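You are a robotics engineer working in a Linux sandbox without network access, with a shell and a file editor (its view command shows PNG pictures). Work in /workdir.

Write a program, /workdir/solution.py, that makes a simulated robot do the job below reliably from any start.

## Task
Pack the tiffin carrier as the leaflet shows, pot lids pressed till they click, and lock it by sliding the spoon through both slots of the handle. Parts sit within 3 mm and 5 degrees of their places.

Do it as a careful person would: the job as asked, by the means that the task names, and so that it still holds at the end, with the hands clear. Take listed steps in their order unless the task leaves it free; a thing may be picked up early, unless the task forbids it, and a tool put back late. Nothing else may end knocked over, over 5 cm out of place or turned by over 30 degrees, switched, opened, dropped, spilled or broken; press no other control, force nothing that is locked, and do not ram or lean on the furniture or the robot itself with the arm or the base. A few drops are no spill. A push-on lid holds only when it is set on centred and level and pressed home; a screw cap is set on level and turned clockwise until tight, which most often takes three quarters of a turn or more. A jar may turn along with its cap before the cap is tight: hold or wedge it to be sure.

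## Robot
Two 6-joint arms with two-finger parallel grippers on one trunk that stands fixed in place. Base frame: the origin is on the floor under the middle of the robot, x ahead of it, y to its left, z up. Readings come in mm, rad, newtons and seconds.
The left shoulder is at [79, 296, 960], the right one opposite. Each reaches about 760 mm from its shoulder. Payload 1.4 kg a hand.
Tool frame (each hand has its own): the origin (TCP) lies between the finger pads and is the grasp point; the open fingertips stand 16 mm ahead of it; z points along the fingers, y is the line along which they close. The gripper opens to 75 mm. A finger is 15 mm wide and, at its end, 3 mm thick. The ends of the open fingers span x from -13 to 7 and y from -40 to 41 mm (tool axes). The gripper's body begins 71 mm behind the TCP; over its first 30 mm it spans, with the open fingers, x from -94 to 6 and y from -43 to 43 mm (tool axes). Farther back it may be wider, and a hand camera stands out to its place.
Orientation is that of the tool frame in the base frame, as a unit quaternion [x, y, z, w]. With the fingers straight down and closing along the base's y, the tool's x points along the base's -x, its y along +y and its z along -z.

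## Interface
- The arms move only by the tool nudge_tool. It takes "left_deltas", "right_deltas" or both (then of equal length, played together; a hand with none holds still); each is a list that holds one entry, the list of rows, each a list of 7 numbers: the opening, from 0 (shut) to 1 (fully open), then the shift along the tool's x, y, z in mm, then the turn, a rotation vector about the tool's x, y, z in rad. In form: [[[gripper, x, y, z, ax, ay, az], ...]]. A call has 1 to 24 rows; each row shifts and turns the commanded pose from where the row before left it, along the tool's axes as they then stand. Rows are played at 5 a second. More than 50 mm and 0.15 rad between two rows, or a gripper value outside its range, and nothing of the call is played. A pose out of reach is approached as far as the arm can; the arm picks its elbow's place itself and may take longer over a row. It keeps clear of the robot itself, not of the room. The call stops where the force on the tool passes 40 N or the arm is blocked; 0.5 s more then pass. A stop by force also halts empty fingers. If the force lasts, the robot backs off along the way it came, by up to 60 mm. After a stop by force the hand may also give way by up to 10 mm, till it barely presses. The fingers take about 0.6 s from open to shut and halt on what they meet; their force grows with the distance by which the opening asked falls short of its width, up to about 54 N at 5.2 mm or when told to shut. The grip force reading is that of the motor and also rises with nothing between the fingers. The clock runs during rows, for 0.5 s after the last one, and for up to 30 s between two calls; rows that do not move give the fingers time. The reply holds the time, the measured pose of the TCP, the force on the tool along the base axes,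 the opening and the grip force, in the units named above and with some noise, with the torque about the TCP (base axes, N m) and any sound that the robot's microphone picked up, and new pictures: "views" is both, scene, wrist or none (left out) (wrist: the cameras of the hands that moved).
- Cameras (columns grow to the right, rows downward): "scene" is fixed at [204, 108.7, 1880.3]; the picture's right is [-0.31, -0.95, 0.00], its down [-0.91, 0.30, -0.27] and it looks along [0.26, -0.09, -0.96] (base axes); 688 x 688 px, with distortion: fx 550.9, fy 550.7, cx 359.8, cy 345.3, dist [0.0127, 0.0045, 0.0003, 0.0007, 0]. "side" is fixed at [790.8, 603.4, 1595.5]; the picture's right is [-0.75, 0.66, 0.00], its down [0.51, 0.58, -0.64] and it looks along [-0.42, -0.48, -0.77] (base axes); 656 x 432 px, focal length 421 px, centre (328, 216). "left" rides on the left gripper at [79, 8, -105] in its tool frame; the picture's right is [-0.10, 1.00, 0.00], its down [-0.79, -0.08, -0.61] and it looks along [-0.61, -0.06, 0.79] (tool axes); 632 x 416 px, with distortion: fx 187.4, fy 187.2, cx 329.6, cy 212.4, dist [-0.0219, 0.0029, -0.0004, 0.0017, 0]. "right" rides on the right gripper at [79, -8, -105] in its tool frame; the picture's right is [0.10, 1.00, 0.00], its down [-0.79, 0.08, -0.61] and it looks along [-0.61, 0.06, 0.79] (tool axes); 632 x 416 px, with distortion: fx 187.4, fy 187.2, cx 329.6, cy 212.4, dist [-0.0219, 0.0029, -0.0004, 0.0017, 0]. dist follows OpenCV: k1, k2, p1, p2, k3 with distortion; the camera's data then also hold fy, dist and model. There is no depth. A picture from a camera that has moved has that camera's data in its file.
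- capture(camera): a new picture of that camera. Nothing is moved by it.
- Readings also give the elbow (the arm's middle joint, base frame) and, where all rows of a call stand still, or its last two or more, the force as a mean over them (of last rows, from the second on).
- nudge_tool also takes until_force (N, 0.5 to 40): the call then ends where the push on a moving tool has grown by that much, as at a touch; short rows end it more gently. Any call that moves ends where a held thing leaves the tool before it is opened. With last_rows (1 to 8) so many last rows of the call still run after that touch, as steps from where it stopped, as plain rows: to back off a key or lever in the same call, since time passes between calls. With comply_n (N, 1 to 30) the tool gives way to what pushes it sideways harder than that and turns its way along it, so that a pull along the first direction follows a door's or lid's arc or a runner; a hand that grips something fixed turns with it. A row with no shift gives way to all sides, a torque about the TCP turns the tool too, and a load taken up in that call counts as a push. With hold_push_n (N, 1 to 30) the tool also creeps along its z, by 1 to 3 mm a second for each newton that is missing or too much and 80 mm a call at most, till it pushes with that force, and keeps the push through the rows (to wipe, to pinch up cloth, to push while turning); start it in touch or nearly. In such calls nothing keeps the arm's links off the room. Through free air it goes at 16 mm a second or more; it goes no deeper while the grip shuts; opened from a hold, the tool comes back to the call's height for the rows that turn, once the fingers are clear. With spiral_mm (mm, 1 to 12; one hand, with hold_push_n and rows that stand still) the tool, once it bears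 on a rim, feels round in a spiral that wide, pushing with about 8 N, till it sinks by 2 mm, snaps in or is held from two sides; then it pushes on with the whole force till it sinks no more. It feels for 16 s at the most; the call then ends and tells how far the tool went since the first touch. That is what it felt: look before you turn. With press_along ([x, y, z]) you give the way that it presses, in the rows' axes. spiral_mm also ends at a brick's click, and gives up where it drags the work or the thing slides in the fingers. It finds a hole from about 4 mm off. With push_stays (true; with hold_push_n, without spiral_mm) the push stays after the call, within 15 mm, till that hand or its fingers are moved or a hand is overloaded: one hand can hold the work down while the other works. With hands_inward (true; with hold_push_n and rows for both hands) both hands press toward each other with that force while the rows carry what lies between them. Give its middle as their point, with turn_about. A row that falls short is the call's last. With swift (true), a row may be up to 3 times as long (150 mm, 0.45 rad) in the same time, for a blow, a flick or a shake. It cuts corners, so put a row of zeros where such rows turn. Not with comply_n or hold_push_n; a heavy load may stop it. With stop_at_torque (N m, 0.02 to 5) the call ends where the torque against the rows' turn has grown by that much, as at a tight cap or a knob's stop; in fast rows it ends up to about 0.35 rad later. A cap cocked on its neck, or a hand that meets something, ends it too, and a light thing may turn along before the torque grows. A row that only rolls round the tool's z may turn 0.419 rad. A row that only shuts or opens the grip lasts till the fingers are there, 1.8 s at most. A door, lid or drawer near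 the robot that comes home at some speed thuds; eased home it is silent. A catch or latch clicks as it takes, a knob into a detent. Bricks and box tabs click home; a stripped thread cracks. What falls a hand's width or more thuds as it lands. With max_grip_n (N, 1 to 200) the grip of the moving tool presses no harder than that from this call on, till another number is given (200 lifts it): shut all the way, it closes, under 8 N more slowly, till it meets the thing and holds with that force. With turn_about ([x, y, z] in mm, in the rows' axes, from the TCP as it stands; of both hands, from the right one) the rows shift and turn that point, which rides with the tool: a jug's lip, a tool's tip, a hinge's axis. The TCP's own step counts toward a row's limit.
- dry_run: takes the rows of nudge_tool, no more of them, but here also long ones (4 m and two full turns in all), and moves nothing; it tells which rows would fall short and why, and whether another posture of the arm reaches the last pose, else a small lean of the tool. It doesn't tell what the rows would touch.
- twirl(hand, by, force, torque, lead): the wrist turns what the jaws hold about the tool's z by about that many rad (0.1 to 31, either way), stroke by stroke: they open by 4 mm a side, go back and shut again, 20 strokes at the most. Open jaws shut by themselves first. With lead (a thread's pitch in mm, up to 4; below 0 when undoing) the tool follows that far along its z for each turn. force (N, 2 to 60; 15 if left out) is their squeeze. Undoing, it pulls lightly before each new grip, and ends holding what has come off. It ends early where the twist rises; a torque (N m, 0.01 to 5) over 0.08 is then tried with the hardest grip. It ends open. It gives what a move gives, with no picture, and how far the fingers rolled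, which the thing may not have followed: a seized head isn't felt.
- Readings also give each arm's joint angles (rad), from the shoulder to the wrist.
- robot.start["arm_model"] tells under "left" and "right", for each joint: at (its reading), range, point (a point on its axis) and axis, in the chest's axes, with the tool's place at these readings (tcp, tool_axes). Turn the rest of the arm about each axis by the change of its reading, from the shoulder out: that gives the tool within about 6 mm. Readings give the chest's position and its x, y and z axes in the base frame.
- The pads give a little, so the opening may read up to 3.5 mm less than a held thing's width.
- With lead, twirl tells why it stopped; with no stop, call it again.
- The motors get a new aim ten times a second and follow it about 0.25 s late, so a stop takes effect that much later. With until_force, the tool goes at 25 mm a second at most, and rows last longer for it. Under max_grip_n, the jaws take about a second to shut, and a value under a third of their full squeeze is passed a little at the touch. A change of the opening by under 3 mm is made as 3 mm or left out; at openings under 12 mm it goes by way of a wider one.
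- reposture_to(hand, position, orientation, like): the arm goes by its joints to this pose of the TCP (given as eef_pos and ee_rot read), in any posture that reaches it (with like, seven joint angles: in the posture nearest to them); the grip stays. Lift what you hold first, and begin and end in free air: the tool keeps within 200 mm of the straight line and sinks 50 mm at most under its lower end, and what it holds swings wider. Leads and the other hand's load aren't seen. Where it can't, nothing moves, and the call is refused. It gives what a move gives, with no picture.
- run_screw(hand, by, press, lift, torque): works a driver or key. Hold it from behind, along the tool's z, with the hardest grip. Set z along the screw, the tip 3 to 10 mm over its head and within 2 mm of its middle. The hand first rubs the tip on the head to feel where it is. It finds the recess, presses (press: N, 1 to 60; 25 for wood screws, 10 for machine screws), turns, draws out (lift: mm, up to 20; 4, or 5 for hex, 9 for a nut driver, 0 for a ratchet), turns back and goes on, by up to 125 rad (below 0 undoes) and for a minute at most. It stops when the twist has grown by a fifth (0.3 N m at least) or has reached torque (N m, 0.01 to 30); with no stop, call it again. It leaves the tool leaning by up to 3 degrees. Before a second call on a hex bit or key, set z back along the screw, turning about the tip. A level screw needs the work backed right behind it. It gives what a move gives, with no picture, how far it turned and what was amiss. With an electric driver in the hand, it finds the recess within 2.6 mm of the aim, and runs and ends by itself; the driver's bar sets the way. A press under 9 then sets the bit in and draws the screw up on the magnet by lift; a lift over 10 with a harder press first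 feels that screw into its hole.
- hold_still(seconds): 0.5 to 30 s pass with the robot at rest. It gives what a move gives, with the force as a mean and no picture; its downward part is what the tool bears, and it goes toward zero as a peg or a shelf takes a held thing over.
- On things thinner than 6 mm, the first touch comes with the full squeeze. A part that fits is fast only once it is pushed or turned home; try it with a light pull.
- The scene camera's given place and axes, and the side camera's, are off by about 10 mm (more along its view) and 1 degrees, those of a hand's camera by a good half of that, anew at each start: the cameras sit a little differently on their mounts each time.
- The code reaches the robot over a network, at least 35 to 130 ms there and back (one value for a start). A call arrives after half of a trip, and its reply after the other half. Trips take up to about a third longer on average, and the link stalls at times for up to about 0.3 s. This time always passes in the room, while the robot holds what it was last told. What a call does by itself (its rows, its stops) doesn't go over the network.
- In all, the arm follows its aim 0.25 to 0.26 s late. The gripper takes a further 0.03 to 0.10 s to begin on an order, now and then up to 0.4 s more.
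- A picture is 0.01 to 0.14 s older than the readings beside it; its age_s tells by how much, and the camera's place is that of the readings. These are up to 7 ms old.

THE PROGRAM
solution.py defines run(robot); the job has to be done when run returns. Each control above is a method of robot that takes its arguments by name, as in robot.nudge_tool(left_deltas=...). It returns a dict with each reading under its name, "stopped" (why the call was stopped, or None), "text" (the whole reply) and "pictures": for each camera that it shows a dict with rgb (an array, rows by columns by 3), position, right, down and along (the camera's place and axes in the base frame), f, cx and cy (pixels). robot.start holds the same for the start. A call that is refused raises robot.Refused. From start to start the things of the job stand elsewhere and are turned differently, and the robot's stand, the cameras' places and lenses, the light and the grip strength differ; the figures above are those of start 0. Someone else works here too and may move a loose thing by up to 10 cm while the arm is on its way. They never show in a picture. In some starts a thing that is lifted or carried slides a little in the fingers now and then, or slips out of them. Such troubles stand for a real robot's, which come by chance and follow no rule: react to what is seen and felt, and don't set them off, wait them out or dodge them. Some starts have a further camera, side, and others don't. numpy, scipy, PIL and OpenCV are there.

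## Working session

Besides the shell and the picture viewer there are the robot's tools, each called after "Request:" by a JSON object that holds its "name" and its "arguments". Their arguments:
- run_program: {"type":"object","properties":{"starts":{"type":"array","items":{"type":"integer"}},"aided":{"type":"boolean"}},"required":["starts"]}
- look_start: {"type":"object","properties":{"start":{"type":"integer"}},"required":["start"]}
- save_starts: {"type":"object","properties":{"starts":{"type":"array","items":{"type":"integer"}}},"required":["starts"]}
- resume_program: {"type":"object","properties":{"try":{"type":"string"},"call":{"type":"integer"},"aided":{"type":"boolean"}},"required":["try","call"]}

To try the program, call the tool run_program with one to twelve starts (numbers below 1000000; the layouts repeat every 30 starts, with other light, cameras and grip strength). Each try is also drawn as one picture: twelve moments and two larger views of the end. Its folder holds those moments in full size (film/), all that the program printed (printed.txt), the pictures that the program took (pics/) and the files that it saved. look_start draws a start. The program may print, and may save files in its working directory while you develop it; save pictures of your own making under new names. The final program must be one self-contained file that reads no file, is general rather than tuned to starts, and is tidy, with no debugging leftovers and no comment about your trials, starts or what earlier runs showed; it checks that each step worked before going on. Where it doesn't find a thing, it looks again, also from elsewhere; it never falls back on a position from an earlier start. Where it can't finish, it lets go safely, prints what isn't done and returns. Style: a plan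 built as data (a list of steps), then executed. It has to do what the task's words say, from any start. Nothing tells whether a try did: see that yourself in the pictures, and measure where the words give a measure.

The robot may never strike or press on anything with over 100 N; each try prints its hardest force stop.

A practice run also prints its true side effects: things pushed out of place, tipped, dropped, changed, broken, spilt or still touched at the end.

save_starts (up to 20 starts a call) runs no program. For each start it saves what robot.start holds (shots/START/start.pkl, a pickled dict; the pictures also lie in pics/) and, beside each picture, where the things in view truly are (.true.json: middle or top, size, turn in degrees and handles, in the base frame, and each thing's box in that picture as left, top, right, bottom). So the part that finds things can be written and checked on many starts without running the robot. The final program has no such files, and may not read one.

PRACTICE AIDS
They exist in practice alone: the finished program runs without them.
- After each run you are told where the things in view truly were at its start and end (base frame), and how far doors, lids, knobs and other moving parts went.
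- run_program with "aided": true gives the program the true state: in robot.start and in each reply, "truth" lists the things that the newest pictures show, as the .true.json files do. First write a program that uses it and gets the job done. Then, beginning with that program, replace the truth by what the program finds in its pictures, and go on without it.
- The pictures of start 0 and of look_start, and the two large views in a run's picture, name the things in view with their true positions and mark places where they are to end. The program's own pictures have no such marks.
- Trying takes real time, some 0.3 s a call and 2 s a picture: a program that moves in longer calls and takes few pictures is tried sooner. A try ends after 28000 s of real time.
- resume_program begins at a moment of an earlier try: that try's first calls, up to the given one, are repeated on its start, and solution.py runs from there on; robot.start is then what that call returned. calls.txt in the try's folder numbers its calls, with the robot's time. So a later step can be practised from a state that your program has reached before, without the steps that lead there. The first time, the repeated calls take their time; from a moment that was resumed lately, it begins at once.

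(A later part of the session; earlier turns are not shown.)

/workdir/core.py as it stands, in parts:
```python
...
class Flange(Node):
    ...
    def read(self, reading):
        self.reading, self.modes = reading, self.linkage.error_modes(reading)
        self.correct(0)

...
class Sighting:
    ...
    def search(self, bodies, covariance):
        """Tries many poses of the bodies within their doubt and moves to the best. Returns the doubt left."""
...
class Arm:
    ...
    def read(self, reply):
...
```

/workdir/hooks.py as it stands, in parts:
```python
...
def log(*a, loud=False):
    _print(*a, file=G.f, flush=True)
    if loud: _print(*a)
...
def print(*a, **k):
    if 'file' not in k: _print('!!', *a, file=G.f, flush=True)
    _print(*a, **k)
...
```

```bash
cd /workdir && for r in 029_start89 030_start63 034_start121 037_start160; do echo "== $r"; python3 lg.py $r 21 21 | tail -14 | cut -c1-200; done
```

```text
== 029_start89
c516 l1 [535.6 -9.0 1031.9] lag [0.3 2.3 -4.4] 1.1 F [3 -1 0] g16.9 T[545 2 998 y-106 t2]
c517 l1 [535.7 -8.9 1032.6] lag [-0.6 2.9 -6.1] 1.3 F [-1 1 -0] g16.9 T[545 2 999 y-106 t2]
LOOK 143 c518 l h[0 -0.3 -0.2] fg0.59  | handle 371 s0.45 d[-0.2 -0.1 -0.1 -0.1 0.1 0.1]
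c519 l3 [536.6 -8.2 1006.3] lag [-2.7 1.7 -9.1] 1.6 F [1 -1 1] g16.9 T[546 3 973 y-106 t2]
c520 l1 [535.7 -9.5 1003.9] lag [-3.5 2.4 -9.1] 1.8 F [2 -1 3] g16.9 T[546 3 970 y-106 t2]
c521 l1 [535.2 -9.5 1003.5] lag [-4.1 2.8 -9.5] 2.2 F [1 1 0] g16.9 T[546 3 969 y-106 t2]
c522 l1 [534.7 -9.6 1003.5] lag [-4.3 3.1 -10.1] 2.4 F [-0 -0 -2] g16.9 T[545 3 970 y-106 t2]
c523 l1 [530.7 -8.4 999.4] lag [-0.1 1.8 -6.1] 1.0 F [-2 1 -1] g27.9
c524 l3 [505.7 -1.4 1014.1] lag [1.4 1.5 -2.9] 0.5 F [2 -1 -0] g27.9
c525 l1 [508.2 -1.3 1018.5] lag [2.5 0.8 -2.2] 0.3 F [-1 1 -1] g27.9
LOOK 144 c526 l h[0 -0.1 -0.3] fg0.59  | handle 455 s0.47 d[-1.6 1.1 -1.1 -0.3 -2.4 0.1]
MISFIT handle [1.2 2.8 0.4] [-0.3 1.1 -0.3 0 -2.8 0.4]
FRAME [539.7 -10.1 758.2 -0.4 0.2 164.6] | carrier lid [-2.0 -1.5 155.3 0.6 -0.8 160.2] T[547 3 925 y-31 t1] | handle [0.3 -1.1 169.2 -4.4 -0.1 -179.6] T[543 4 969 y-106 t6]
TRUE handle [-4.7 1.8 127.0] yaw 0 tilt 6 basetilt 1 est [-0.3 1.1 -0.3 0 -2.8 0.4] goal [0 0 169.5]
== 030_start63
c580 l1 [541.3 30.6 1032.1] lag [-1.7 -0.3 1.0] 0.8 F [2 -1 0] g16.8 T[550 32 997 y-106 t2]
c581 l1 [541.0 30.5 1033.3] lag [-2.2 0.1 -0.5] 0.9 F [-1 0 -1] g16.8 T[550 32 998 y-106 t2]
LOOK 170 c582 l h[-0.4 -0.1 0] fg0.60  | handle 369 s0.42 d[-0.2 0.4 -0.1 0 0.1 0.3]
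c583 l3 [541.4 30.3 1006.8] lag [-3.9 -0.1 -2.9] 1.6 F [3 -1 1] g16.8 T[551 32 972 y-106 t2]
c584 l1 [541.5 30.6 1005.8] lag [-5.3 -0.3 -4.1] 1.9 F [2 -1 0] g16.8 T[551 32 971 y-106 t2]
c585 l1 [541.5 30.6 1005.0] lag [-6.6 -0.4 -4.8] 2.1 F [-1 1 -3] g16.8 T[551 32 971 y-106 t2]
c586 l1 [540.8 29.8 1004.8] lag [-7.2 0.2 -5.5] 2.4 F [1 -0 3] g16.8 T[551 32 971 y-107 t2]
c587 l1 [535.5 29.1 1001.4] lag [-1.7 0.8 -2.3] 0.7 F [4 -2 1] g27.9
c588 l3 [510 33.9 1017.5] lag [-0.7 0.5 0.4] 0.1 F [2 -0 -0] g27.9
c589 l1 [511.9 34.6 1020.4] lag [1.2 0.4 1.8] 0.4 F [0 0 -1] g27.9
LOOK 171 c590 l h[-0.2 -0.1 0.1] fg0.59  | handle 442 s0.51 d[-2.1 0.3 -1.3 0.1 -3.1 0.3]
MISFIT handle [0.2 3.6 0.3] [-0.1 -0.1 -0.2 0 -3.6 0.3]
FRAME [544.4 30 758.9 -0.2 0 -15.1] | carrier lid [0.4 1.6 155.0 0.1 -0.9 -14.8] T[550 33 926 y-9 t1] | handle [-0.1 -0.1 169.3 0 -3.6 0.3] T[547 32 969 y-106 t6]
TRUE handle [-5.1 -0.4 127.0] yaw 0 tilt 6 basetilt 1 est [-0.1 -0.1 -0.2 0 -3.6 0.3] goal [0 0 169.5]
== 034_start121
c554 l1 [536.6 -73.0 1031.0] lag [-1.6 -1.1 -0.5] 0.5 F [-0 1 -1] g16.9 T[550 -62 997 y-111 t1]
c555 l1 [536.6 -73.1 1030.7] lag [-2.0 -0.3 -0.9] 0.6 F [-1 3 -1] g16.9 T[550 -62 997 y-111 t1]
LOOK 150 c556 l h[-0.1 0.1 0] fg0.45  | handle 380 s0.38 d[-0.2 -0.1 0.1 -0.1 0.3 0]
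c557 l3 [537.2 -72.4 1004.9] lag [-2.8 0.5 -3.5] 1.2 F [2 -1 1] g16.9 T[550 -62 971 y-111 t1]
c558 l1 [537.2 -72.6 1004.1] lag [-3.3 1.5 -4.7] 1.6 F [1 -0 -0] g16.9 T[550 -62 970 y-111 t1]
c559 l1 [537.2 -73.2 1002.5] lag [-3.9 3.0 -4.7] 1.7 F [1 1 1] g16.9 T[550 -62 969 y-111 t1]
c560 l1 [537.3 -72.6 1002.7] lag [-4.6 3.8 -5.2] 2.0 F [3 -3 1] g16.9 T[550 -62 969 y-111 t1]
c561 l1 [534.6 -70.6 998.3] lag [-1.8 1.5 -1.1] 0.7 F [-1 2 0] g28.1
c562 l3 [507.8 -58.9 1007.8] lag [-1.2 -0.2 1.2] 0.4 F [3 -3 1] g27.8
c563 l1 [508.8 -60.1 1012.1] lag [-0.2 -1.0 1.6] 0.2 F [0 0 0] g27.8
LOOK 151 c564 l h[0.3 -0.2 0.3] fg0.43  | frame 204 s0.33 d[-0.4 0.7 0 0 0 -1.1] | handle 450 s0.43 d[1.8 -0.4 -1.2 0.4 2.4 -0.9]
MISFIT handle [0.8 2.8 1.0] [0.1 -0.7 -0.5 -4.3 0.8 178.9]
FRAME [541.4 -74.1 758.8 -0.1 0.2 158.4] | carrier lid [0 0.2 155.3 1.3 0.1 169.1] T[550 -61 926 y-24 t1] | handle [-0.1 0.7 169.0 0.5 2.8 -1.0] T[547 -60 969 y-112 t6]
TRUE handle [-3.5 0.7 127.0] yaw 1 tilt 6 basetilt 1 est [0.1 -0.7 -0.5 -4.3 0.8 178.9] goal [0 0 169.5]
== 037_start160
c585 l1 [551.0 68.0 1031.9] lag [0.4 -1.4 -1.7] 0.8 F [1 -1 -1] g16.9 T[552 27 998 y-107 t2]
c586 l1 [551.4 67.7 1031.4] lag [-0.6 -1.2 -1.4] 0.9 F [3 -1 2] g16.9 T[552 27 997 y-107 t2]
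LOOK 160 c587 l h[-0.3 -0.3 -0.2] fg0.59  | handle 396 s0.42 d[-0.4 0.1 0 -0.3 0 -0.1]
c588 l3 [550.5 66.9 1005.7] lag [-1.1 -1.0 -3.7] 1.5 F [2 -1 0] g16.9 T[552 27 971 y-106 t2]
c589 l1 [550.5 66.7 1005.4] lag [-1.8 -0.7 -4.8] 1.8 F [1 0 -0] g16.9 T[552 27 971 y-106 t2]
c590 l1 [551.1 67.7 1004.9] lag [-3.0 -1.4 -5.6] 2.1 F [1 -2 -0] g16.9 T[552 27 970 y-107 t2]
c591 l1 [550.3 66.4 1004.3] lag [-3.2 -0.5 -6.0] 2.2 F [3 -2 2] g16.9 T[553 27 969 y-107 t2]
c592 l1 [546.4 67.9 1000.3] lag [0.8 -2.1 -2.1] 0.9 F [-1 1 0] g28.1
c593 l3 [522.8 73.5 1016.1] lag [1.0 -0.6 0.3] 0.5 F [2 -2 1] g28.1
c594 l1 [523.6 74.0 1019.3] lag [2.9 -1.0 1.4] 0.2 F [-0 0 -0] g28.1
LOOK 161 c595 l h[-0.4 -0.2 -0.1] fg0.64  | handle 488 s0.50 d[-2.3 1.4 -0.5 0.3 -2.8 0.6]
MISFIT handle [1.6 3.1 0.8] [-1.1 1.1 0.2 0.4 -3.1 0.8]
FRAME [554.1 65.7 758.7 -0.1 0.1 -15.5] | carrier lid [0.2 -0.2 155.4 0.1 -1.1 -15.2] T[552 26 926 y-19 t1] | handle [-1.1 1.1 169.7 0.4 -3.1 0.8] T[550 28 969 y-106 t6]
TRUE handle [-4.4 0.8 127.0] yaw 0 tilt 6 basetilt 1 est [-1.1 1.1 0.2 0.4 -3.1 0.8] goal [0 0 169.5]
```

```bash
cd /workdir && cat src/s7_world.py
```

```text
# ---------------------------------------------------------------- the arms

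class Setback(Exception):
    """A step did not go as planned. `lost` are the things that are not where they were taken to be."""

    def __init__(self, reason, lost=()):
        super().__init__(reason)
        self.lost = list(lost)


class Arm:
    """Moves one hand to true poses, making up for the arm's known errors and for its friction."""

    WIDEST, NEAR = 75.0, 3.5
    PLAY = doubt(0.6, 0.6, 0.15, 0.15)
    MOUNT = np.r_[3.3, 3.3, 8, np.radians([0.37] * 3)]

    def __init__(self, robot, belief, side):
        start = robot.start
        self.robot, self.belief, self.side, self.sign = robot, belief, side, 1 if side == "left" else -1
        self.linkage = Linkage(start["arm_model"][side], np.array(start["chest position"]))
        self.command, self.bias = self.reading_in(start), np.zeros(6)
        self.flange = Flange(belief, self.linkage, self.command)
        self.hand = Node(belief, self.flange, np.eye(4), self.PLAY)
        mount = inverse(self.command) @ Picture(start["pictures"][side]).pose
        self.camera = Node(belief, self.hand, mount, self.MOUNT)
        self.fingers = Body(belief, "fingers", Shape(), self.hand)
        self.gap, self.opening = start[side + "_finger_gap"], self.WIDEST
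        self.force, self.squeeze, self.load, self.sounds, self.passed = np.zeros(3), 0.0, None, [], []

    @property
    def pose(self):
        return self.hand.pose

    def reading_in(self, reply):
        return pose(reply[self.side + "_eef_pos"], Rotation.from_quat(reply[self.side + "_ee_rot"]).as_matrix())

    def read(self, reply):
        reading = self.reading_in(reply)
        distance, angle = apart(self.flange.reading, reading)
        keep = np.exp(-distance / 150 - angle / 30)
        self.hand.local = from_vector(keep * to_vector(self.hand.local))
        self.belief.loosen(self.hand, np.diag(self.PLAY) * np.sqrt(1 - keep ** 2), keep)
        self.flange.read(reading)
        self.gap, self.squeeze = reply[self.side + "_finger_gap"], reply[self.side + "_finger_force"]
        self.force = np.array(reply[self.side + "_wrist_force"], float)
        if reply.get("heard"):
            self.sounds.append(str(reply["heard"]))

    def room(self, targets):
        """How many degrees true poses of the tool leave to the arm's limits."""
        return self.linkage.room(targets @ inverse(self.flange.offset(self.linkage.error_modes(targets))))

    def aim(self, target):
        """The command that brings the tool to a true pose."""
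        reading = self.flange.reading_for(target @ inverse(self.hand.local))
        return moved(reading, self.bias[:3]) @ from_vector(np.r_[0, 0, 0, self.bias[3:]])

    def miss(self, target):
        """What the tool lacks to a true pose: a shift in the world's axes and a turn in its own."""
        return np.r_[target[:3, 3] - self.pose[:3, 3], to_vector(inverse(self.pose) @ target)[3:]]

    def play(self, commands, **options):
        """Runs through commanded poses. A stop by the robot is a setback."""
        for first in range(0, len(commands), 24):
            poses = [self.command, *commands[first:first + 24]]
            rows = [[self.opening / self.WIDEST, *to_vector(inverse(a) @ b).tolist()] for a, b in zip(poses, poses[1:])]
            reply = self.robot.nudge_tool(**{self.side + "_deltas": [rows]}, **options)
            self.command = poses[-1]
            self.read(reply)
            short = [key for key in reply if "out of reach" in key]
            if reply["stopped"] or short:
                self.command = self.flange.reading
                raise Setback(f"the {self.side} arm was stopped: {reply['stopped'] or short[0]}")

    def slide(self, command):
        self.play(between(self.command, command, 14, 4))

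    def go(self, corners):
        """Moves through free air along straight lines, with a rest at each corner."""
        commands, start, step = [], self.pose, 32 if self.load else 45
        for corner in corners:
            for target in between(start, corner, step, step / 5.6):
                previous = commands[-1] if commands else self.command
                commands += list(between(previous, self.aim(target), 49, 8.4))
            commands, start = commands + commands[-1:], corner
        self.passed += corners
        self.play(commands[:-1])
        self.bias += 0.5 * self.miss(corners[-1])

    def error(self, target, way=0 * Z):
        """How far the fingers and their load are from a pose; a miss along the way counts half."""
        points = np.r_[ring(25, 0), carry(self.load.local, self.load.shape.points[::8])] if self.load else ring(25, 0)
        misses = carry(target, points) - carry(self.pose, points)
        return np.sqrt(np.mean(dot(misses, misses) - 0.75 * (misses @ way) ** 2))

    def is_blocked(self, way):
        return (self.command - self.flange.reading)[:3, 3] @ way > 4 and -self.force @ way > 7

    def creep(self, target, tolerance, leg=50, give=np.inf):
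        """Moves straight to a pose and corrects what friction leaves. Tells whether it got there.

        It eases off where the force rises, or where something holds the hand back by more than `give`.
        """
        way = unit(self.miss(target)[:3]) * (np.linalg.norm(self.miss(target)[:3]) > 3)
        points, bias = list(between(self.pose, target, leg, 20)), self.bias.copy()
        self.passed.append(target)
        for k, point in enumerate(points + [target] * 3):
            self.slide(self.aim(point))
            if self.is_blocked(way) or np.linalg.norm((self.bias - bias + self.miss(point))[:3]) > give:
                error, self.bias = self.error(target), bias
                self.slide(self.aim(self.pose))
                return error < self.NEAR
            self.bias += 0.7 * self.miss(point)
            if k >= len(points) - 1 and self.error(target, way) < tolerance:
                return True
        return self.error(target) < self.NEAR

    def press_down(self):
        """Presses straight down, harder each time till something clicks, and eases off. Tells whether it clicked."""
        def clicked():
            return any(word in sound for sound in self.sounds for word in ("snap", "click"))

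        start = self.command
        for force in range(0, 36, 5):
            if clicked() or self.force[2] > 28:
                break
            self.slide(self.linkage.exerting(moved(start, -5 * Z), -force * Z))
        self.slide(start)
        return clicked()

    def open_to(self, gap):
        self.opening = float(min(gap, self.WIDEST))
        self.play([self.command], max_grip_n=200)

    def grip(self, openings, force):
        """Shuts the fingers through some openings, to the last as far as a force lets them. Tells whether that ran through."""
        for opening in openings[:-1]:
            self.open_to(opening)
        self.opening = openings[-1]
        try:
            self.play([self.command] * 2, max_grip_n=force)
        except Setback:
            return False
        return True

    def holds(self, width):
        return self.squeeze > 0.7 and self.gap > 0.5 and abs(self.gap - width + 1) < 4

    def hulls(self):
        """The convex pieces of the gripper that its camera sees."""
        pieces = [cuts[k:k + 2].reshape(-1, 3) for cuts in finger_cuts(self.gap) for k in range(len(cuts) - 1)]
        return [carry(self.pose, corners) for corners in pieces + [PALM, MOTOR]]

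    def viewpoint(self, place, farthest):
        """A pose above all things from which the camera sees a place on the table."""
        way = (place - self.linkage.base)[:2]
        distance = np.clip(np.linalg.norm(way) - 80, 220, farthest)
        heading = np.degrees(np.arctan2(way[1], way[0]))
        return pose((*(self.linkage.base[:2] + distance * unit(way)), TABLE_HEIGHT + 250)) @ pointing(heading, distance / 10 - 20)

    def parking(self):
        return self.viewpoint(self.linkage.base + [80, 200 * self.sign, 0], 220)


# ---------------------------------------------------------------- the table and what stands on it

TABLE_HEIGHT = 759.0
WITHIN_REACH = (200, -660), (780, 660)

SPOON_ON_STAND, SPOON_ON_TABLE = spoon_shape(shift(z=15.7)), spoon_shape(shift(z=2) @ turn(X, -1.2))

# The things, in the order in which they are sought, and how many there are of each.
THINGS = [("leaflet", leaflet_shape(), 1), ("pot lid", pot_lid_shape(), 3), ("spoon", SPOON_ON_STAND, 1),
          ("carrier lid", lid_shape(), 1), ("red tin", tin_shape("red"), 1), ("green tin", tin_shape("green"), 1),
          ("yellow tin", tin_shape("yellow"), 1), ("frame", frame_shape(), 1),
          ("pot", pot_shape(), 3), ("white laddoo", laddoo_shape("white"), 2), ("roll", roll_shape(), 3),
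          ("orange laddoo", laddoo_shape("orange"), 2), ("handle", handle_shape(), 1), ("divider", divider_shape(), 1)]


class World:
    """All that the program knows of the things, the hands and the cameras."""

    def __init__(self, robot):
        self.robot, self.belief = robot, Belief()
        self.arms = [Arm(robot, self.belief, side) for side in ("left", "right")]
        self.bodies = [Body(self.belief, name, shape) for name, shape, count in THINGS for _ in range(count)]
        self.scene = Node(self.belief, None, Picture(robot.start["pictures"]["scene"]).pose,
                          np.r_[10, 10, 20, np.radians([1, 1, 1])])

    def __getitem__(self, name):
        return next(body for body in self.bodies if body.name == name)

    def solids(self, without=None):
        return [solid for body in self.bodies if not body.rides_on(without) for solid in body.solids()]

    def fit(self, body):
        """How well the last picture showed a body, with what rides on it, where it is taken to be."""
        riders = [other for other in self.bodies if other.rides_on(body)]
        return sum(other.seen * other.support for other in riders) / max(sum(other.seen for other in riders), 40)

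    def take_picture(self, arm=None):
        name = arm.side if arm else "scene"
        picture = Picture(self.robot.capture(camera=name)["pictures"][name])
        picture.pose = (arm.camera if arm else self.scene).pose
        picture.block_out(arm.hulls() if arm else [])
        return picture

    def sight(self, picture, arm=None):
        """Corrects all estimates by a picture of an arm's camera, or of the scene camera."""
        if arm is None:
            return Sighting(self.belief, picture, self.scene, self.bodies).run([self.bodies])
        arm.fingers.own_shape = gripper_shape(arm.gap, arm.sign)
        standing = [body for body in self.bodies if body is not arm.load]
        return Sighting(self.belief, picture, arm.camera, self.bodies, arm.fingers).run([[arm.fingers], standing])

    def look(self, arm):
        picture = self.take_picture(arm)
        self.sight(picture, arm)
        return picture

    def locate(self, sought, pictures):
        """Puts things where the pictures show them best on the table, clear of all the others."""
        search = Search(pictures, *WITHIN_REACH, TABLE_HEIGHT)
        known = [body for body in self.bodies if body not in sought and body.parent is None]

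        def is_free(places):
            solids = [solid for other in self.bodies if any(map(other.rides_on, known)) for solid in other.solids()]
            raised = places + 10 * Z
            free = np.any([p.shows(raised) & ~hidden_by(solids, p.pose[:3, 3], raised) for p in pictures], axis=0)
            for other in known:
                local = carry(inverse(other.pose), places)
                free &= np.hypot(local[:, 0], local[:, 1]) > other.shape.radius + body.shape.radius
                free &= (local[:, 0] < 100) | (other.name != "leaflet")
            return free

        for body in sorted(sought, key=self.bodies.index):
            frame = search.best(body.shape, is_free)
            if frame is None:
                raise Setback(f"the {body.name} is nowhere to be seen", sought)
            body.settle(None, frame, doubt(4, 0.3, 0.3, 4) if tilt_of(frame) < 3 else doubt(4, 4, 6, 0))
            known.append(body)

    def tell_tins_apart(self, tins, pictures):
        """The tins differ in the colour of their bands."""
        solids = self.solids()

        def votes(colour, tin):
            spots = carry(tin.pose, TIN_BAND)
            return sum(picture.likeness(colour, picture.project(spots))
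                       @ (picture.shows(spots) & ~hidden_by(solids, picture.pose[:3, 3], spots)) for picture in pictures)

        order = max(permutations(tins), key=lambda order: sum(votes(a.name.split()[0], b) for a, b in zip(tins, order)))
        for tin, frame in zip(tins, [tin.pose for tin in order]):
            tin.local = frame

    def find_heading(self, body, pictures, margin):
        """Turns a nearly round body to where its lugs, rings or straps show better by a margin. Tells whether it did."""
        def fit(frame, picture):
            eye = carry(inverse(frame), picture.pose[:3, 3])
            points, spans = body.shape.points[body.shape.plain:], body.shape.spans[body.shape.plain:]
            shown = picture.shows(carry(frame, points)) & ~hidden_by(body.shape.solids, eye, points)
            pixels, ahead = (picture.project(carry(frame, p[shown])) for p in (points, points + spans))
            tangents = ahead - pixels
            return picture.edge_score(pixels, tangents[:, ::-1] * [1, -1], 1) @ np.minimum(np.linalg.norm(tangents, axis=1), 4)

        turns = headings(1.5, 42 if body.in_hand else 360 / len(body.shape.turns))
        fits = np.array([sum(fit(body.pose @ way, picture) for picture in pictures) for way in turns])
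        turned, askew = turns[:, 0, 0] < 0.998, np.abs(turns[:, 0, 1]) > 0.06
        best = np.argmax(fits - 0.15 * askew * np.abs(fits) - margin * turned)
        if turned[best]:
            body.settle(body.parent, body.pose @ turns[best], doubt(2, 0.3, 0.3, 2))
        return turned[best]

    def glance(self, arm, place, farthest):
        """A parked hand goes out to look at a place, and comes back."""
        arm.go([arm.viewpoint(place, farthest)])
        picture = self.look(arm)
        arm.go([arm.parking()])
        return picture

    def survey(self, sought):
        """With the arms parked, finds things in the scene's picture and has the hands' cameras bear that out."""
        pictures, doubtful = [self.take_picture()], sought
        laden = {body.parent for body in self.bodies}
        for farthest in (300, 470, 400, 470, 350) if sought else ():
            for body in laden.intersection(doubtful):
                body.loosen(doubt(15 if farthest == 300 else 45, 0.3, 0.3, 10))
            self.locate([body for body in doubtful if body not in laden], pictures)
            self.sight(pictures[0])
            for arm in self.arms:
                own = [body.pose[:3, 3] for body in doubtful if arm.sign * body.pose[1, 3] >= 0]
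                if own:
                    pictures.append(self.glance(arm, np.mean(own, 0) if farthest == 300 else own[0], farthest))
                    doubtful = [body for body in doubtful if not body.shows_well()]
            if not doubtful:
                break
        for body in laden.intersection(doubtful):
            if self.fit(body) < 0.22:
                raise Setback(f"the {body.name} is nowhere to be seen", sought)
        self.tell_tins_apart([body for body in sought if body.name.endswith("tin")], pictures)
        for body in sought:
            if body.name.endswith(("tin", "frame")) and body not in laden:
                self.find_heading(body, pictures, margin=15)
```

```bash
cd /workdir && cat > jb.py <<'E'
# spring-back of the hand at letting go, by part
import re,glob,sys,numpy as np,collections
res=collections.defaultdict(list)
for d in sorted(sum([glob.glob(f'runs/{p}_start*') for p in sys.argv[1:]],[])):
    try: L=open(d+'/log.txt').read().splitlines()
    except: continue
    name=None; prev=None; calls=[]; drop=0
    for l in L:
        m=re.match(r'STEP (\d+) (.*) call',l)
        if m: name=m.group(2); calls=[]
        m=re.search(r'WAY .* drop (\d+)',l)
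        if m: drop=int(m.group(1)); calls=[]
        m=re.match(r'\s+c(\d+) ([lr])(\d+) .*?\[([^\]]*)\] lag \[([^\]]*)\]',l)
        if m: calls.append((np.array(m.group(4).split(),float),np.array(m.group(5).split(),float),'T[' in l,int(m.group(3))))
        m=re.search(r'MISFIT (.*?) \[([^\]]*)\]',l)
        if m:
            k=max([i for i,c in enumerate(calls) if c[2]],default=None)
            if k is not None and k+1<len(calls):
                res[(m.group(1),drop>0)].append((np.linalg.norm(calls[k+1][0]-calls[k][0]),float(m.group(2).split()[1]),d[5:]))
for k,v in res.items():
    j=np.array([x[0] for x in v]); le=np.array([x[1] for x in v])
    print(k,len(v),'jump pct50/80/95/max',np.round(np.percentile(j,[50,80,95,100]),1),'lean',np.round(np.percentile(le,[50,80,95,100]),1))
print(sorted([(round(a,1),b,c) for a,b,c in res[('handle',False)]]))
E
python3 jb.py 024 026 028 029 030 034 037 040
```

```text
('red tin', False) 55 jump pct50/80/95/max [2.  2.8 3.5 5. ] lean [0.4 0.6 0.7 1.8]
('pot', False) 117 jump pct50/80/95/max [0.9 1.2 1.7 2.7] lean [0.4 0.7 0.8 1.2]
('pot', True) 45 jump pct50/80/95/max [0.9 1.5 2.2 2.3] lean [0.  0.1 0.2 0.4]
('green tin', False) 54 jump pct50/80/95/max [1.9 3.5 4.6 5.9] lean [1.2 1.3 1.4 3.6]
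('divider', False) 53 jump pct50/80/95/max [0.7 1.3 2.2 3.1] lean [0.4 0.8 1.1 1.5]
('orange laddoo', True) 104 jump pct50/80/95/max [1.  1.5 2.1 3.1] lean [0. 0. 0. 0.]
('white laddoo', True) 104 jump pct50/80/95/max [0.9 1.4 2.1 2.7] lean [0. 0. 0. 0.]
('roll', True) 141 jump pct50/80/95/max [0.9 1.5 2.3 2.9] lean [0.  0.  0.4 0.7]
('carrier lid', False) 50 jump pct50/80/95/max [0.9 1.4 1.7 3.1] lean [0.2 0.4 0.6 1.2]
('handle', False) 49 jump pct50/80/95/max [1.1 2.6 5.8 6.3] lean [0.6 1.  2.8 3.6]
('spoon', False) 45 jump pct50/80/95/max [1.2 1.6 2.7 3.3] lean [0.4 0.7 1.1 1.2]
('yellow tin', False) 2 jump pct50/80/95/max [0.6 0.6 0.7 0.7] lean [0.8 1.  1.1 1.1]
[(np.float64(0.2), 0.4, '030_start93'), (np.float64(0.2), 1.1, '037_start163'), (np.float64(0.3), 0.3, '028_start46'), (np.float64(0.4), 0.3, '028_start32'), (np.float64(0.4), 0.6, '029_start82'), (np.float64(0.5), 1.0, '028_start33'), (np.float64(0.6), 0.6, '030_start103'), (np.float64(0.7), 0.2, '028_start34'), (np.float64(0.7), 0.2, '030_start95'), (np.float64(0.7), 0.8, '034_start133'), (np.float64(0.7), 0.9, '024_start22'), (np.float64(0.8), 0.3, '026_start31'), (np.float64(0.8), 0.5, '040_start181'), (np.float64(0.9), 0.1, '037_start154'), (np.float64(0.9), 0.4, '034_start122'), (np.float64(0.9), 0.6, '037_start150'), (np.float64(0.9), 0.6, '037_start159'), (np.float64(0.9), 0.7, '026_start35'), (np.float64(1.0), 0.1, '040_start180'), (np.float64(1.0), 0.5, '040_start187'), (np.float64(1.0), 0.7, '040_start190'), (np.float64(1.0), 0.9, '029_start68'), (np.float64(1.1), 0.5, '034_start123'), (np.float64(1.1), 0.6, '037_start153'), (np.float64(1.1), 0.8, '034_start145'), (np.float64(1.2), 0.1, '026_start52'), (np.float64(1.2), 0.3, '034_start142'), (np.float64(1.3), 0.5, '040_start189'), (np.float64(1.4),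 0.3, '030_start92'), (np.float64(1.4), 0.5, '029_start65'), (np.float64(1.7), 0.7, '024_start9'), (np.float64(1.8), 1.1, '029_start73'), (np.float64(1.9), 0.4, '030_start90'), (np.float64(1.9), 0.8, '024_start13'), (np.float64(2.0), 0.4, '034_start120'), (np.float64(2.0), 0.8, '024_start0'), (np.float64(2.1), 1.6, '037_start151'), (np.float64(2.3), 0.1, '029_start78'), (np.float64(2.5), 0.9, '026_start37'), (np.float64(2.9), 0.8, '030_start98'), (np.float64(3.2), 1.4, '029_start55'), (np.float64(3.3), 0.7, '040_start183'), (np.float64(4.4), 1.0, '026_start43'), (np.float64(4.5), 1.2, '029_start63'), (np.float64(5.5), 2.8, '034_start121'), (np.float64(5.8), 3.1, '037_start160'), (np.float64(5.9), 2.8, '029_start89'), (np.float64(6.3), 2.7, '040_start193'), (np.float64(6.3), 3.6, '030_start63')]
```

```bash
cd /workdir && python3 lg.py 040_start181 13 13 | cut -c1-220;  python3 lg.py 040_start181 17 17 | tail -22| cut -c1-220
```

```text
STEP 13 orange laddoo call 316
WAY orange laddoo right cost 17.1 drop 23 from [ 635.3 -360.9  759. ] pick h-20 p50 r-0 put h-46 p50 r-1 grip [-8.1  0.  30.3]
c317 r8 [565.9 -25.6 995.7] lag [0.1 -1.1 -1.1] 0.3 F [-6 -3 -3] g40.2
c318 r14 [626.7 -359.0 845.4] lag [1.6 0 -1.6] 0.4 F [0 -0 2] g40.2
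c319 r1 [626.6 -359.0 845.4] lag [1.7 0 -1.6] 0.4 F [-0 1 -0] g49.3
LOOK 80 c320 r h[-0.6 0.7 -0.1] fg0.56  | orange laddoo 144 s0.40 d[0.1 -0.3 0 0 0 0]
c321 r3 [627.2 -359.3 818.0] lag [1.1 0 -2.0] 0.3 F [0 1 1] g49.3
c322 r3 [627.2 -359.1 789.3] lag [1.4 0.4 -1.8] 0.5 F [-0 1 1] g49.3
c323 r2 [627.3 -358.8 788.2] lag [1.3 0.1 -0.7] 0.6 F [-1 0 -1] g35.5
c324 r4 [627.0 -358.3 839.4] lag [1.7 -0.3 2.0] 0.6 F [-1 0 -1] g35.5 T[639 -368 828 y-1 t0]
LOOK 81 c325 r h[0.5 -0.9 0.1] fg0.57  | orange laddoo 84 s0.54 d[0.3 -0.1 0.2 0 0 0]
c326 r9 [560.2 -267.9 864.0] lag [1.6 -0.7 0.8] 0.6 F [-2 -0 -1] g35.5 T[570 -279 853 y-2 t0]
c327 r9 [493.3 -178.9 889.3] lag [1.9 -0.3 0.1] 0.7 F [2 1 -2] g35.5 T[501 -191 878 y-3 t1]
c328 r9 [427.9 -87.9 914.2] lag [1.1 -0.9 -0.6] 0.6 F [-1 -2 -0] g35.5 T[433 -103 903 y-4 t1]
c329 r4 [464.8 -65.6 914.1] lag [0.6 -1.0 -1.4] 0.6 F [-1 -2 0] g35.5 T[468 -80 903 y-15 t1]
c330 r3 [500 -42.7 911.9] lag [1.3 -1.9 -0.7] 0.5 F [-4 -4 -1] g35.5 T[502 -58 901 y-27 t1]
c331 r4 [534.6 -81.8 911.1] lag [1.1 0 0.2] 0.5 F [-2 -2 -2] g35.5 T[538 -97 900 y-27 t1]
LOOK 82 c332 r h[0.1 0.2 -0.4] fg0.62  | frame 815 s0.44 d[-1.2 -0.6 0 -0.1 0 -0.2] | orange laddoo 84 s0.53 d[0.3 0 -0.1 0 0 0]
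c333 r3 [535.4 -81.3 883.8] lag [0.5 0 -1.8] 0.5 F [2 0 2] g35.5 T[539 -96 873 y-27 t1]
c334 r1 [534.3 -81.0 881.0] lag [1.1 0.2 -0.2] 0.6 F [-1 -0 0] g35.5 T[538 -97 870 y-27 t1]
LOOK 83 c335 r h[0 0 0.1] fg0.61  | orange laddoo 51 s0.46 d[0.1 0 0 0 0 0]
c336 r1 [534.3 -80.8 872.2] lag [0.7 0.4 -2.6] 0.4 F [-5 -2 1] g35.5 T[537 -95 862 y-27 t1]
c337 r1 [533.9 -80.4 870.7] lag [0.9 0.1 -2.6] 0.5 F [-3 -0 -1] g35.5 T[536 -94 860 y-27 t1]
c338 r1 [534.2 -80 870.6] lag [0.6 -0.3 -2.5] 0.4 F [-0 0 1] g39.7
c339 r3 [534.9 -79.8 898.4] lag [0.7 0.4 -0.2] 0.5 F [-3 -2 -1] g39.7
LOOK 84 c340 r h[0.6 0.1 -0.2] fg0.58  | frame 723 s0.50 d[-0.7 1.1 0 0 0 -0.1] | orange laddoo 39 s0.60 d[-0.8 1.1 -0.1 0 0 0]
MISFIT orange laddoo [1.5 0 0] [-0.4 1.4 -0.1 0 0 -19.8]
FRAME [556.3 -57.2 759.2 0.1 0 154.4] | orange laddoo [-0.4 -34.2 57.7 0.8 1.0 -100.8] T[567 -33 835 y43 t1] | orange laddoo [1.6 34.7 58.8 0.3 -1.5 159.2] T[536 -94 837 y-27 t1]
TRUE orange laddoo [-3.2 -32.1 -5.0] yaw 87 tilt 1 basetilt 1 est [-0.4 1.4 -0.1 0 0 -19.8] goal [0 -35.0 3.4]
c414 r23 [387.4 -438.5 836.2] lag [0.7 -0.9 -0.3] 0.2 F [-3 -0 0] g16.3
c415 r1 [386.3 -438.8 835.8] lag [1.8 -0.6 0.1] 0.2 F [2 -0 -0] g32.3
LOOK 105 c416 r h[0.9 0.3 -0.1] fg0.49  | roll 270 s0.42 d[-0.2 0 0 0 0 0.1]
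c417 r2 [386.6 -438.8 809.8] lag [0.9 -0.3 -1.9] 0.2 F [-1 2 0] g32.3
c418 r3 [386.0 -438.8 780.9] lag [1.3 -0.4 -1.8] 0.3 F [0 0 1] g32.3
c419 r1 [386.2 -438.9 780.1] lag [1.1 -0.3 -1.0] 0.3 F [-0 -0 0] g25.4
c420 r2 [386.4 -438.7 780.2] lag [0.9 -0.5 -1.1] 0.3 F [0 -1 0] g18.9
c421 r4 [385.7 -439.0 833.7] lag [1.9 -0.1 -0.1] 0.3 F [0 1 -2] g18.9 T[392 -440 822 y-90 t1]
LOOK 106 c422 r h[1.0 0.2 -0.2] fg0.56  | roll 143 s0.61 d[0.1 0.1 0.2 0 0 0.2]
c424 r29 [595.3 -59.5 954.1] lag [-0.4 -0.7 -0.3] 0.4 F [-5 -1 -1] g18.9 T[587 -78 944 y66 t1]
LOOK 107 c425 r h[-0.2 -0.1 -0.5] fg0.53
c426 r1 [592.6 -61.2 950.5] lag [0.5 0.3 2.4] 0.7 F [3 0 1] g18.9 T[584 -79 939 y67 t1]
c427 r1 [592.6 -60.4 952.6] lag [0.7 0.2 2.4] 0.6 F [5 1 0] g18.9 T[585 -79 941 y67 t1]
c428 r3 [591.7 -60.3 916.8] lag [1.5 -0.2 1.8] 0.5 F [5 1 0] g18.9 T[584 -79 905 y67 t1]
LOOK 108 c429 r h[1.0 -0.2 0.4] fg0.57
c430 r1 [592.1 -61.1 909.5] lag [1.1 -0.2 2.0] 0.7 F [5 1 1] g18.9 T[584 -79 899 y66 t1]
c431 r1 [592.5 -61.3 909.6] lag [0.7 0 1.9] 0.5 F [2 1 0] g25.0
c432 r3 [594.0 -61.2 942.2] lag [-0.4 -0.1 -0.7] 0.1 F [-4 -1 -2] g25.0
LOOK 109 c433 r h[-0.7 0.1 -0.7] fg0.58  | roll 35 s0.58 d[0.7 0.2 0 0 0 -0.4]
MISFIT roll [0.8 0 0.3] [0.8 0.2 0 0 0 -0.3]
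FRAME [557.2 -57.0 759.1 0.1 -0.2 153.6] | yellow tin [0.4 0.6 105.3 1.0 0 1.5]  | roll [-34.4 -0.6 108.7 0.1 1.6 -178.9] T[586 -79 878 y67 t1]
TRUE roll [36.3 2.0 36.0] yaw 1 tilt 1 basetilt 1 est [0.8 0.2 0 0 0 -0.3] goal [34.0 0 3.4]
```

```bash
cd /workdir && python3 lg.py 040_start181 0 20 | grep -a -E "^(TRUE|MISFIT|FRAME|WAY|!!)" | cut -c1-230
```

```text
WAY frame right cost 2.6 drop 0 from [586.8 -44.4 759. ] pick h-2 p40 r-0 put h-18 p40 r-0 grip [  3.5  69.  200.7]
FRAME [549.1 -59.8 758.8 0.4 0.1 161.3]
WAY red tin left cost 8.3 drop 0 from [483.1 305.  759. ] pick h29 p50 r-0 put h11 p50 r0 grip [-31.2  55.9  51.6]
MISFIT red tin [1.0 0.4 0.3] [1.0 0 0.3 0 -0.4 0.3]
FRAME [551.2 -60.4 758.6 0.6 0 162.1] | red tin [-1.0 0 4.0 -0.6 0 -179.7] T[549 -68 791 y-106 t0]
TRUE red tin [-81.0 -363.0 4.0] yaw -16 tilt 0 basetilt 0 est [1.0 0 0.3 0 -0.4 0.3] goal [0 0 3.7]
FRAME [551.2 -60.4 758.6 0.6 0 162.1] | red tin [-1.0 0 4.0 -0.6 0 -179.7] T[549 -68 791 y-106 t0]
WAY pot right cost 11.4 drop 0 from [ 417.  -273.4  759. ] pick h0 p10 r-0 put h62 p10 r0 grip [-3.5  0.  42. ]
MISFIT pot [0.4 0.3 0] [-0.1 0 0.6 0 0.4 79.6]
FRAME [551.0 -59.4 758.8 0.2 0.1 162.5] | red tin [-1.4 0.2 4.0 -0.4 -0.4 -179.7] T[549 -68 791 y-106 t0] | pot [15.6 29.7 7.8 0 -0.1 -100.1] T[525 -92 784 y-27 t0]
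TRUE pot [-16.5 -29.7 -7.0] yaw 79 tilt 0 basetilt 0 est [-0.1 0 0.6 0 0.4 79.6] goal [-17.0 -29.4 3.4]
WAY pot right cost 8.6 drop 4 from [ 419.  -203.7  759. ] pick h-35 p35 r-0 put h53 p35 r-0 grip [-5.1  0.  42.1]
MISFIT pot [0.7 0 0] [0.7 -0.1 0 0 0 69.9]
FRAME [550.2 -54.9 758.8 0 0.1 160.4] | pot [15.3 29.5 8.0 0 -0.2 -100.1] T[524 -88 784 y-29 t0] | pot [15.2 -29.3 7.5 -0.4 -0.1 -109.8] T[542 -33 784 y88 t0]
TRUE pot [-15.9 29.5 -7.0] yaw 16 tilt 0 basetilt 0 est [0.7 -0.1 0 0 0 69.9] goal [-17.0 29.4 3.4]
WAY pot right cost 7.2 drop 0 from [ 415.3 -343.6  759.1] pick h50 p25 r-0 put h-4 p25 r0 grip [-4.3  0.  42.5]
MISFIT pot [0.4 0.5 0] [0 -0.4 0 0.3 -0.4 14.9]
FRAME [550.1 -56.8 759.1 0.2 0.1 160] | pot [15.4 -29.0 7.6 -0.4 0 -109.8] T[542 -33 784 y88 t0] | pot [-35.3 0.5 7.8 -1.1 -0.6 -164.7] T[580 -77 784 y-145 t0]
TRUE pot [33.8 -0.6 -7.0] yaw -37 tilt 0 basetilt 0 est [0 -0.4 0 0.3 -0.4 14.9] goal [34.0 0 3.4]
WAY pot lid right cost 10.9 drop 0 from [ 485.7 -345.3  758.9] pick h-10 p10 r-0 put h60 p10 r-0 grip [-2.8  0.  21. ]
MISFIT pot lid [1.3 0.2 0] [-0.6 -0.7 -1.3 -0.2 -0.1 79.8]
FRAME [550.7 -56.4 759.0 0.1 0 160.3] | pot [-35.5 0.8 7.6 -0.9 -0.7 -164.7] T[580 -77 784 y-145 t0] | pot lid [16.3 30.9 34.0 -0.5 0.1 -99.9]
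WAY pot lid right cost 10.6 drop 0 from [ 489.5 -205.7  758.8] pick h50 p35 r-0 put h56 p35 r-0 grip [-5.9  0.  21.1]
MISFIT pot lid [1.6 0.8 0] [1.0 -0.2 -1.7 0.7 0.5 75.2]
FRAME [551.2 -54.7 758.9 0.1 0 160.8] | pot lid [16.9 30.4 34.0 -0.5 1.1 -100.1]  | pot lid [15.9 -29.2 33.7 0.1 -0.8 -104.6]
WAY pot lid right cost 6.0 drop 0 from [ 487.6 -275.3  758.8] pick h-55 p25 r-0 put h-4 p25 r0 grip [-4.6  0.  21.5]
MISFIT pot lid [1.5 0.7 0] [-0.7 -0.2 -1.9 0.6 -0.4 14.9]
FRAME [552.3 -55.0 759.1 0.3 0.2 160.2] | pot lid [17.4 -27.8 34.0 1.0 -1.3 -104.2]  | pot lid [-32.3 0.6 33.8 -1.2 -1.1 -164.6]
FRAME [552.3 -55.0 759.1 0.3 0.2 160.2] | pot lid [17.4 -27.8 34.0 1.0 -1.3 -104.2]  | pot lid [-32.3 0.6 33.8 -1.2 -1.1 -164.6]
WAY green tin left cost 5.4 drop 0 from [642.8 301.5 758.8] pick h-41 p50 r0 put h-60 p50 r-0 grip [40.4 49.7 51.6]
MISFIT green tin [1.4 1.2 0.7] [-0.9 -0.7 1.2 -0.4 1.8 179.3]
FRAME [556.3 -56.9 759.0 0.4 0 155.3] | pot lid [-32.9 0 33.3 -0.8 -1.6 -164.5]  | green tin [0.9 0.7 54.9 1.1 0.3 -0.7] T[552 -65 842 y-114 t1]
TRUE green tin [-0.5 -1.3 51.0] yaw -1 tilt 1 basetilt 0 est [-0.9 -0.7 1.2 -0.4 1.8 179.3] goal [0 0 53.7]
WAY divider right cost 16.1 drop 0 from [ 598.7 -233.2  758.7] pick h44 p50 r0 put h20 p49 r-1 grip [18.6 18.6 35.6]
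MISFIT divider [0.8 0.5 0.3] [-0.1 0.6 0.6 -0.5 0 0.3]
FRAME [555.1 -57.6 759.3 0.2 0.1 155.0] | green tin [-0.2 0.1 54.9 1.0 0 -0.9] T[552 -65 842 y-114 t1] | divider [-0.1 -0.6 59.0 0.1 -2.4 179.4] T[552 -65 836 y-24 t1]
TRUE divider [0 0 -6.0] yaw -90 tilt 1 basetilt 1 est [-0.1 0.6 0.6 -0.5 0 0.3] goal [0 0 3.4]
WAY orange laddoo right cost 10.6 drop 20 from [ 565.3 -359.1  759. ] pick h10 p40 r-5 put h54 p39 r-5 grip [-6.2  1.2 31.1]
MISFIT orange laddoo [0.5 0 0] [0.1 0.5 0 0 0 80.2]
FRAME [555.2 -56.2 759.3 0 0 155.2] | divider [0.2 0.4 59.1 0.3 -2.0 179.4] T[552 -65 836 y-24 t1] | orange laddoo [-1.1 -35.2 57.8 0.6 0.8 -101.0] T[567 -33 835 y42 t1]
TRUE orange laddoo [0.7 35.3 -7.0] yaw -24 tilt 1 basetilt 1 est [0.1 0.5 0 0 0 80.2] goal [0 35.0 3.4]
WAY orange laddoo right cost 17.1 drop 23 from [ 635.3 -360.9  759. ] pick h-20 p50 r-0 put h-46 p50 r-1 grip [-8.1  0.  30.3]
MISFIT orange laddoo [1.5 0 0] [-0.4 1.4 -0.1 0 0 -19.8]
FRAME [556.3 -57.2 759.2 0.1 0 154.4] | orange laddoo [-0.4 -34.2 57.7 0.8 1.0 -100.8] T[567 -33 835 y43 t1] | orange laddoo [1.6 34.7 58.8 0.3 -1.5 159.2] T[536 -94 837 y-27 t1]
TRUE orange laddoo [-3.2 -32.1 -5.0] yaw 87 tilt 1 basetilt 1 est [-0.4 1.4 -0.1 0 0 -19.8] goal [0 -35.0 3.4]
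WAY white laddoo right cost 7.3 drop 20 from [ 563.6 -429.4  759.1] pick h-30 p40 r0 put h-17 p40 r-1 grip [-6.2  0.  31.2]
MISFIT white laddoo [0.6 0 0] [-0.3 0.5 0 0 0 9.9]
FRAME [557.3 -56.2 759.3 0.2 0 155.2] | orange laddoo [3.8 34.9 58.8 0.7 -1.3 159.3] T[536 -94 837 y-27 t1] | white laddoo [-33.6 2.2 58.5 -0.3 1.6 -171.0] T[584 -79 836 y15 t1]
TRUE white laddoo [34.5 1.1 -6.0] yaw -51 tilt 1 basetilt 1 est [-0.3 0.5 0 0 0 9.9] goal [35.0 0 3.4]
WAY white laddoo right cost 6.5 drop 17 from [ 633.7 -431.2  758.9] pick h-20 p35 r-0 put h-26 p35 r-1 grip [-5.1  0.  31.5]
MISFIT white laddoo [0.7 0 0] [-0.6 0.3 0 0 0 0.2]
FRAME [557.6 -56.6 759.1 0.4 0.1 154.9] | white laddoo [-33.2 2.0 58.7 -0.6 1.7 -171.2] T[584 -79 836 y15 t1] | white laddoo [37.2 0.8 58.1 0.7 -1.7 179.1] T[521 -51 836 y-6 t1]
TRUE white laddoo [-34.4 1.1 -6.0] yaw -72 tilt 1 basetilt 1 est [-0.6 0.3 0 0 0 0.2] goal [-35.0 0 3.4]
WAY yellow tin right cost 1.8 drop 0 from [433.4 146.9 759. ] pick h89 p30 r0 put h65 p30 r0 grip [64.   3.  53.4]
MISFIT yellow tin [1.9 0.9 0.9] [-0.9 -1.0 2.0 0 -1.4 -179.1]
FRAME [557.6 -56.6 758.9 0.1 -0.1 154.6] | white laddoo [36.2 0.3 58.3 0.6 -1.7 179.1] T[522 -51 836 y-6 t1] | yellow tin [0.9 1.0 105.7 0.9 0 0.9]
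WAY roll right cost 14.6 drop 21 from [ 386.4 -428.2  759. ] pick h-91 p45 r-0 put h66 p44 r0 grip [-0.  10.6 21.3]
MISFIT roll [0.8 0 0.3] [0.8 0.2 0 0 0 -0.3]
FRAME [557.2 -57.0 759.1 0.1 -0.2 153.6] | yellow tin [0.4 0.6 105.3 1.0 0 1.5]  | roll [-34.4 -0.6 108.7 0.1 1.6 -178.9] T[586 -79 878 y67 t1]
TRUE roll [36.3 2.0 36.0] yaw 1 tilt 1 basetilt 1 est [0.8 0.2 0 0 0 -0.3] goal [34.0 0 3.4]
WAY roll right cost 6.0 drop 8 from [ 438.6 -429.3  759.1] pick h-91 p40 r-0 put h65 p39 r0 grip [-0.  -0.4 21.9]
MISFIT roll [0.7 0 0.2] [0.4 -0.6 0 0 0 -0.2]
FRAME [557.4 -57.0 759.1 0.1 -0.3 153.8] | roll [-34.4 -0.5 108.7 0 1.8 -178.8] T[586 -79 878 y67 t1] | roll [0 1.2 108.7 0 1.8 -178.7] T[553 -65 878 y67 t1]
TRUE roll [0.5 1.3 36.0] yaw 1 tilt 1 basetilt 1 est [0.4 -0.6 0 0 0 -0.2] goal [0 0 3.4]
WAY roll right cost 8.2 drop 16 from [ 490.7 -430.7  759.2] pick h-91 p30 r0 put h65 p29 r0 grip [-0.   1.7 22.8]
MISFIT roll [0.8 0 0.4] [-0.4 -0.6 0 0 0 0.4]
FRAME [557.5 -56.5 759.1 0 -0.5 154.2] | roll [-1.4 0.4 108.9 -0.1 1.8 -178.7] T[553 -65 878 y67 t1] | roll [34.8 2.0 108.8 -0.1 1.8 -178.4] T[522 -53 878 y67 t1]
TRUE roll [-32.7 -0.3 36.0] yaw 1 tilt 1 basetilt 1 est [-0.4 -0.6 0 0 0 0.4] goal [-34.0 0 3.4]
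WAY carrier lid left cost 9.4 drop 0 from [609.  143.4 759.2] pick h-30 p50 r0 put h-35 p50 r-1 grip [-7.   0.  31.6]
MISFIT carrier lid [1.0 0.1 0] [-0.9 -0.2 -0.5 0 0.1 -9.9]
FRAME [557.7 -55.9 758.8 -0.1 -0.2 153.8] | roll [34.6 1.8 108.7 0 2.0 -178.3] T[522 -53 878 y67 t1] | carrier lid [1.1 -0.2 154.7 0 -1.9 171.4] T[552 -65 926 y-6 t1]
TRUE carrier lid [-0.4 0.9 84.0] yaw -72 tilt 1 basetilt 1 est [-0.9 -0.2 -0.5 0 0.1 -9.9] goal [0 0 50]
```

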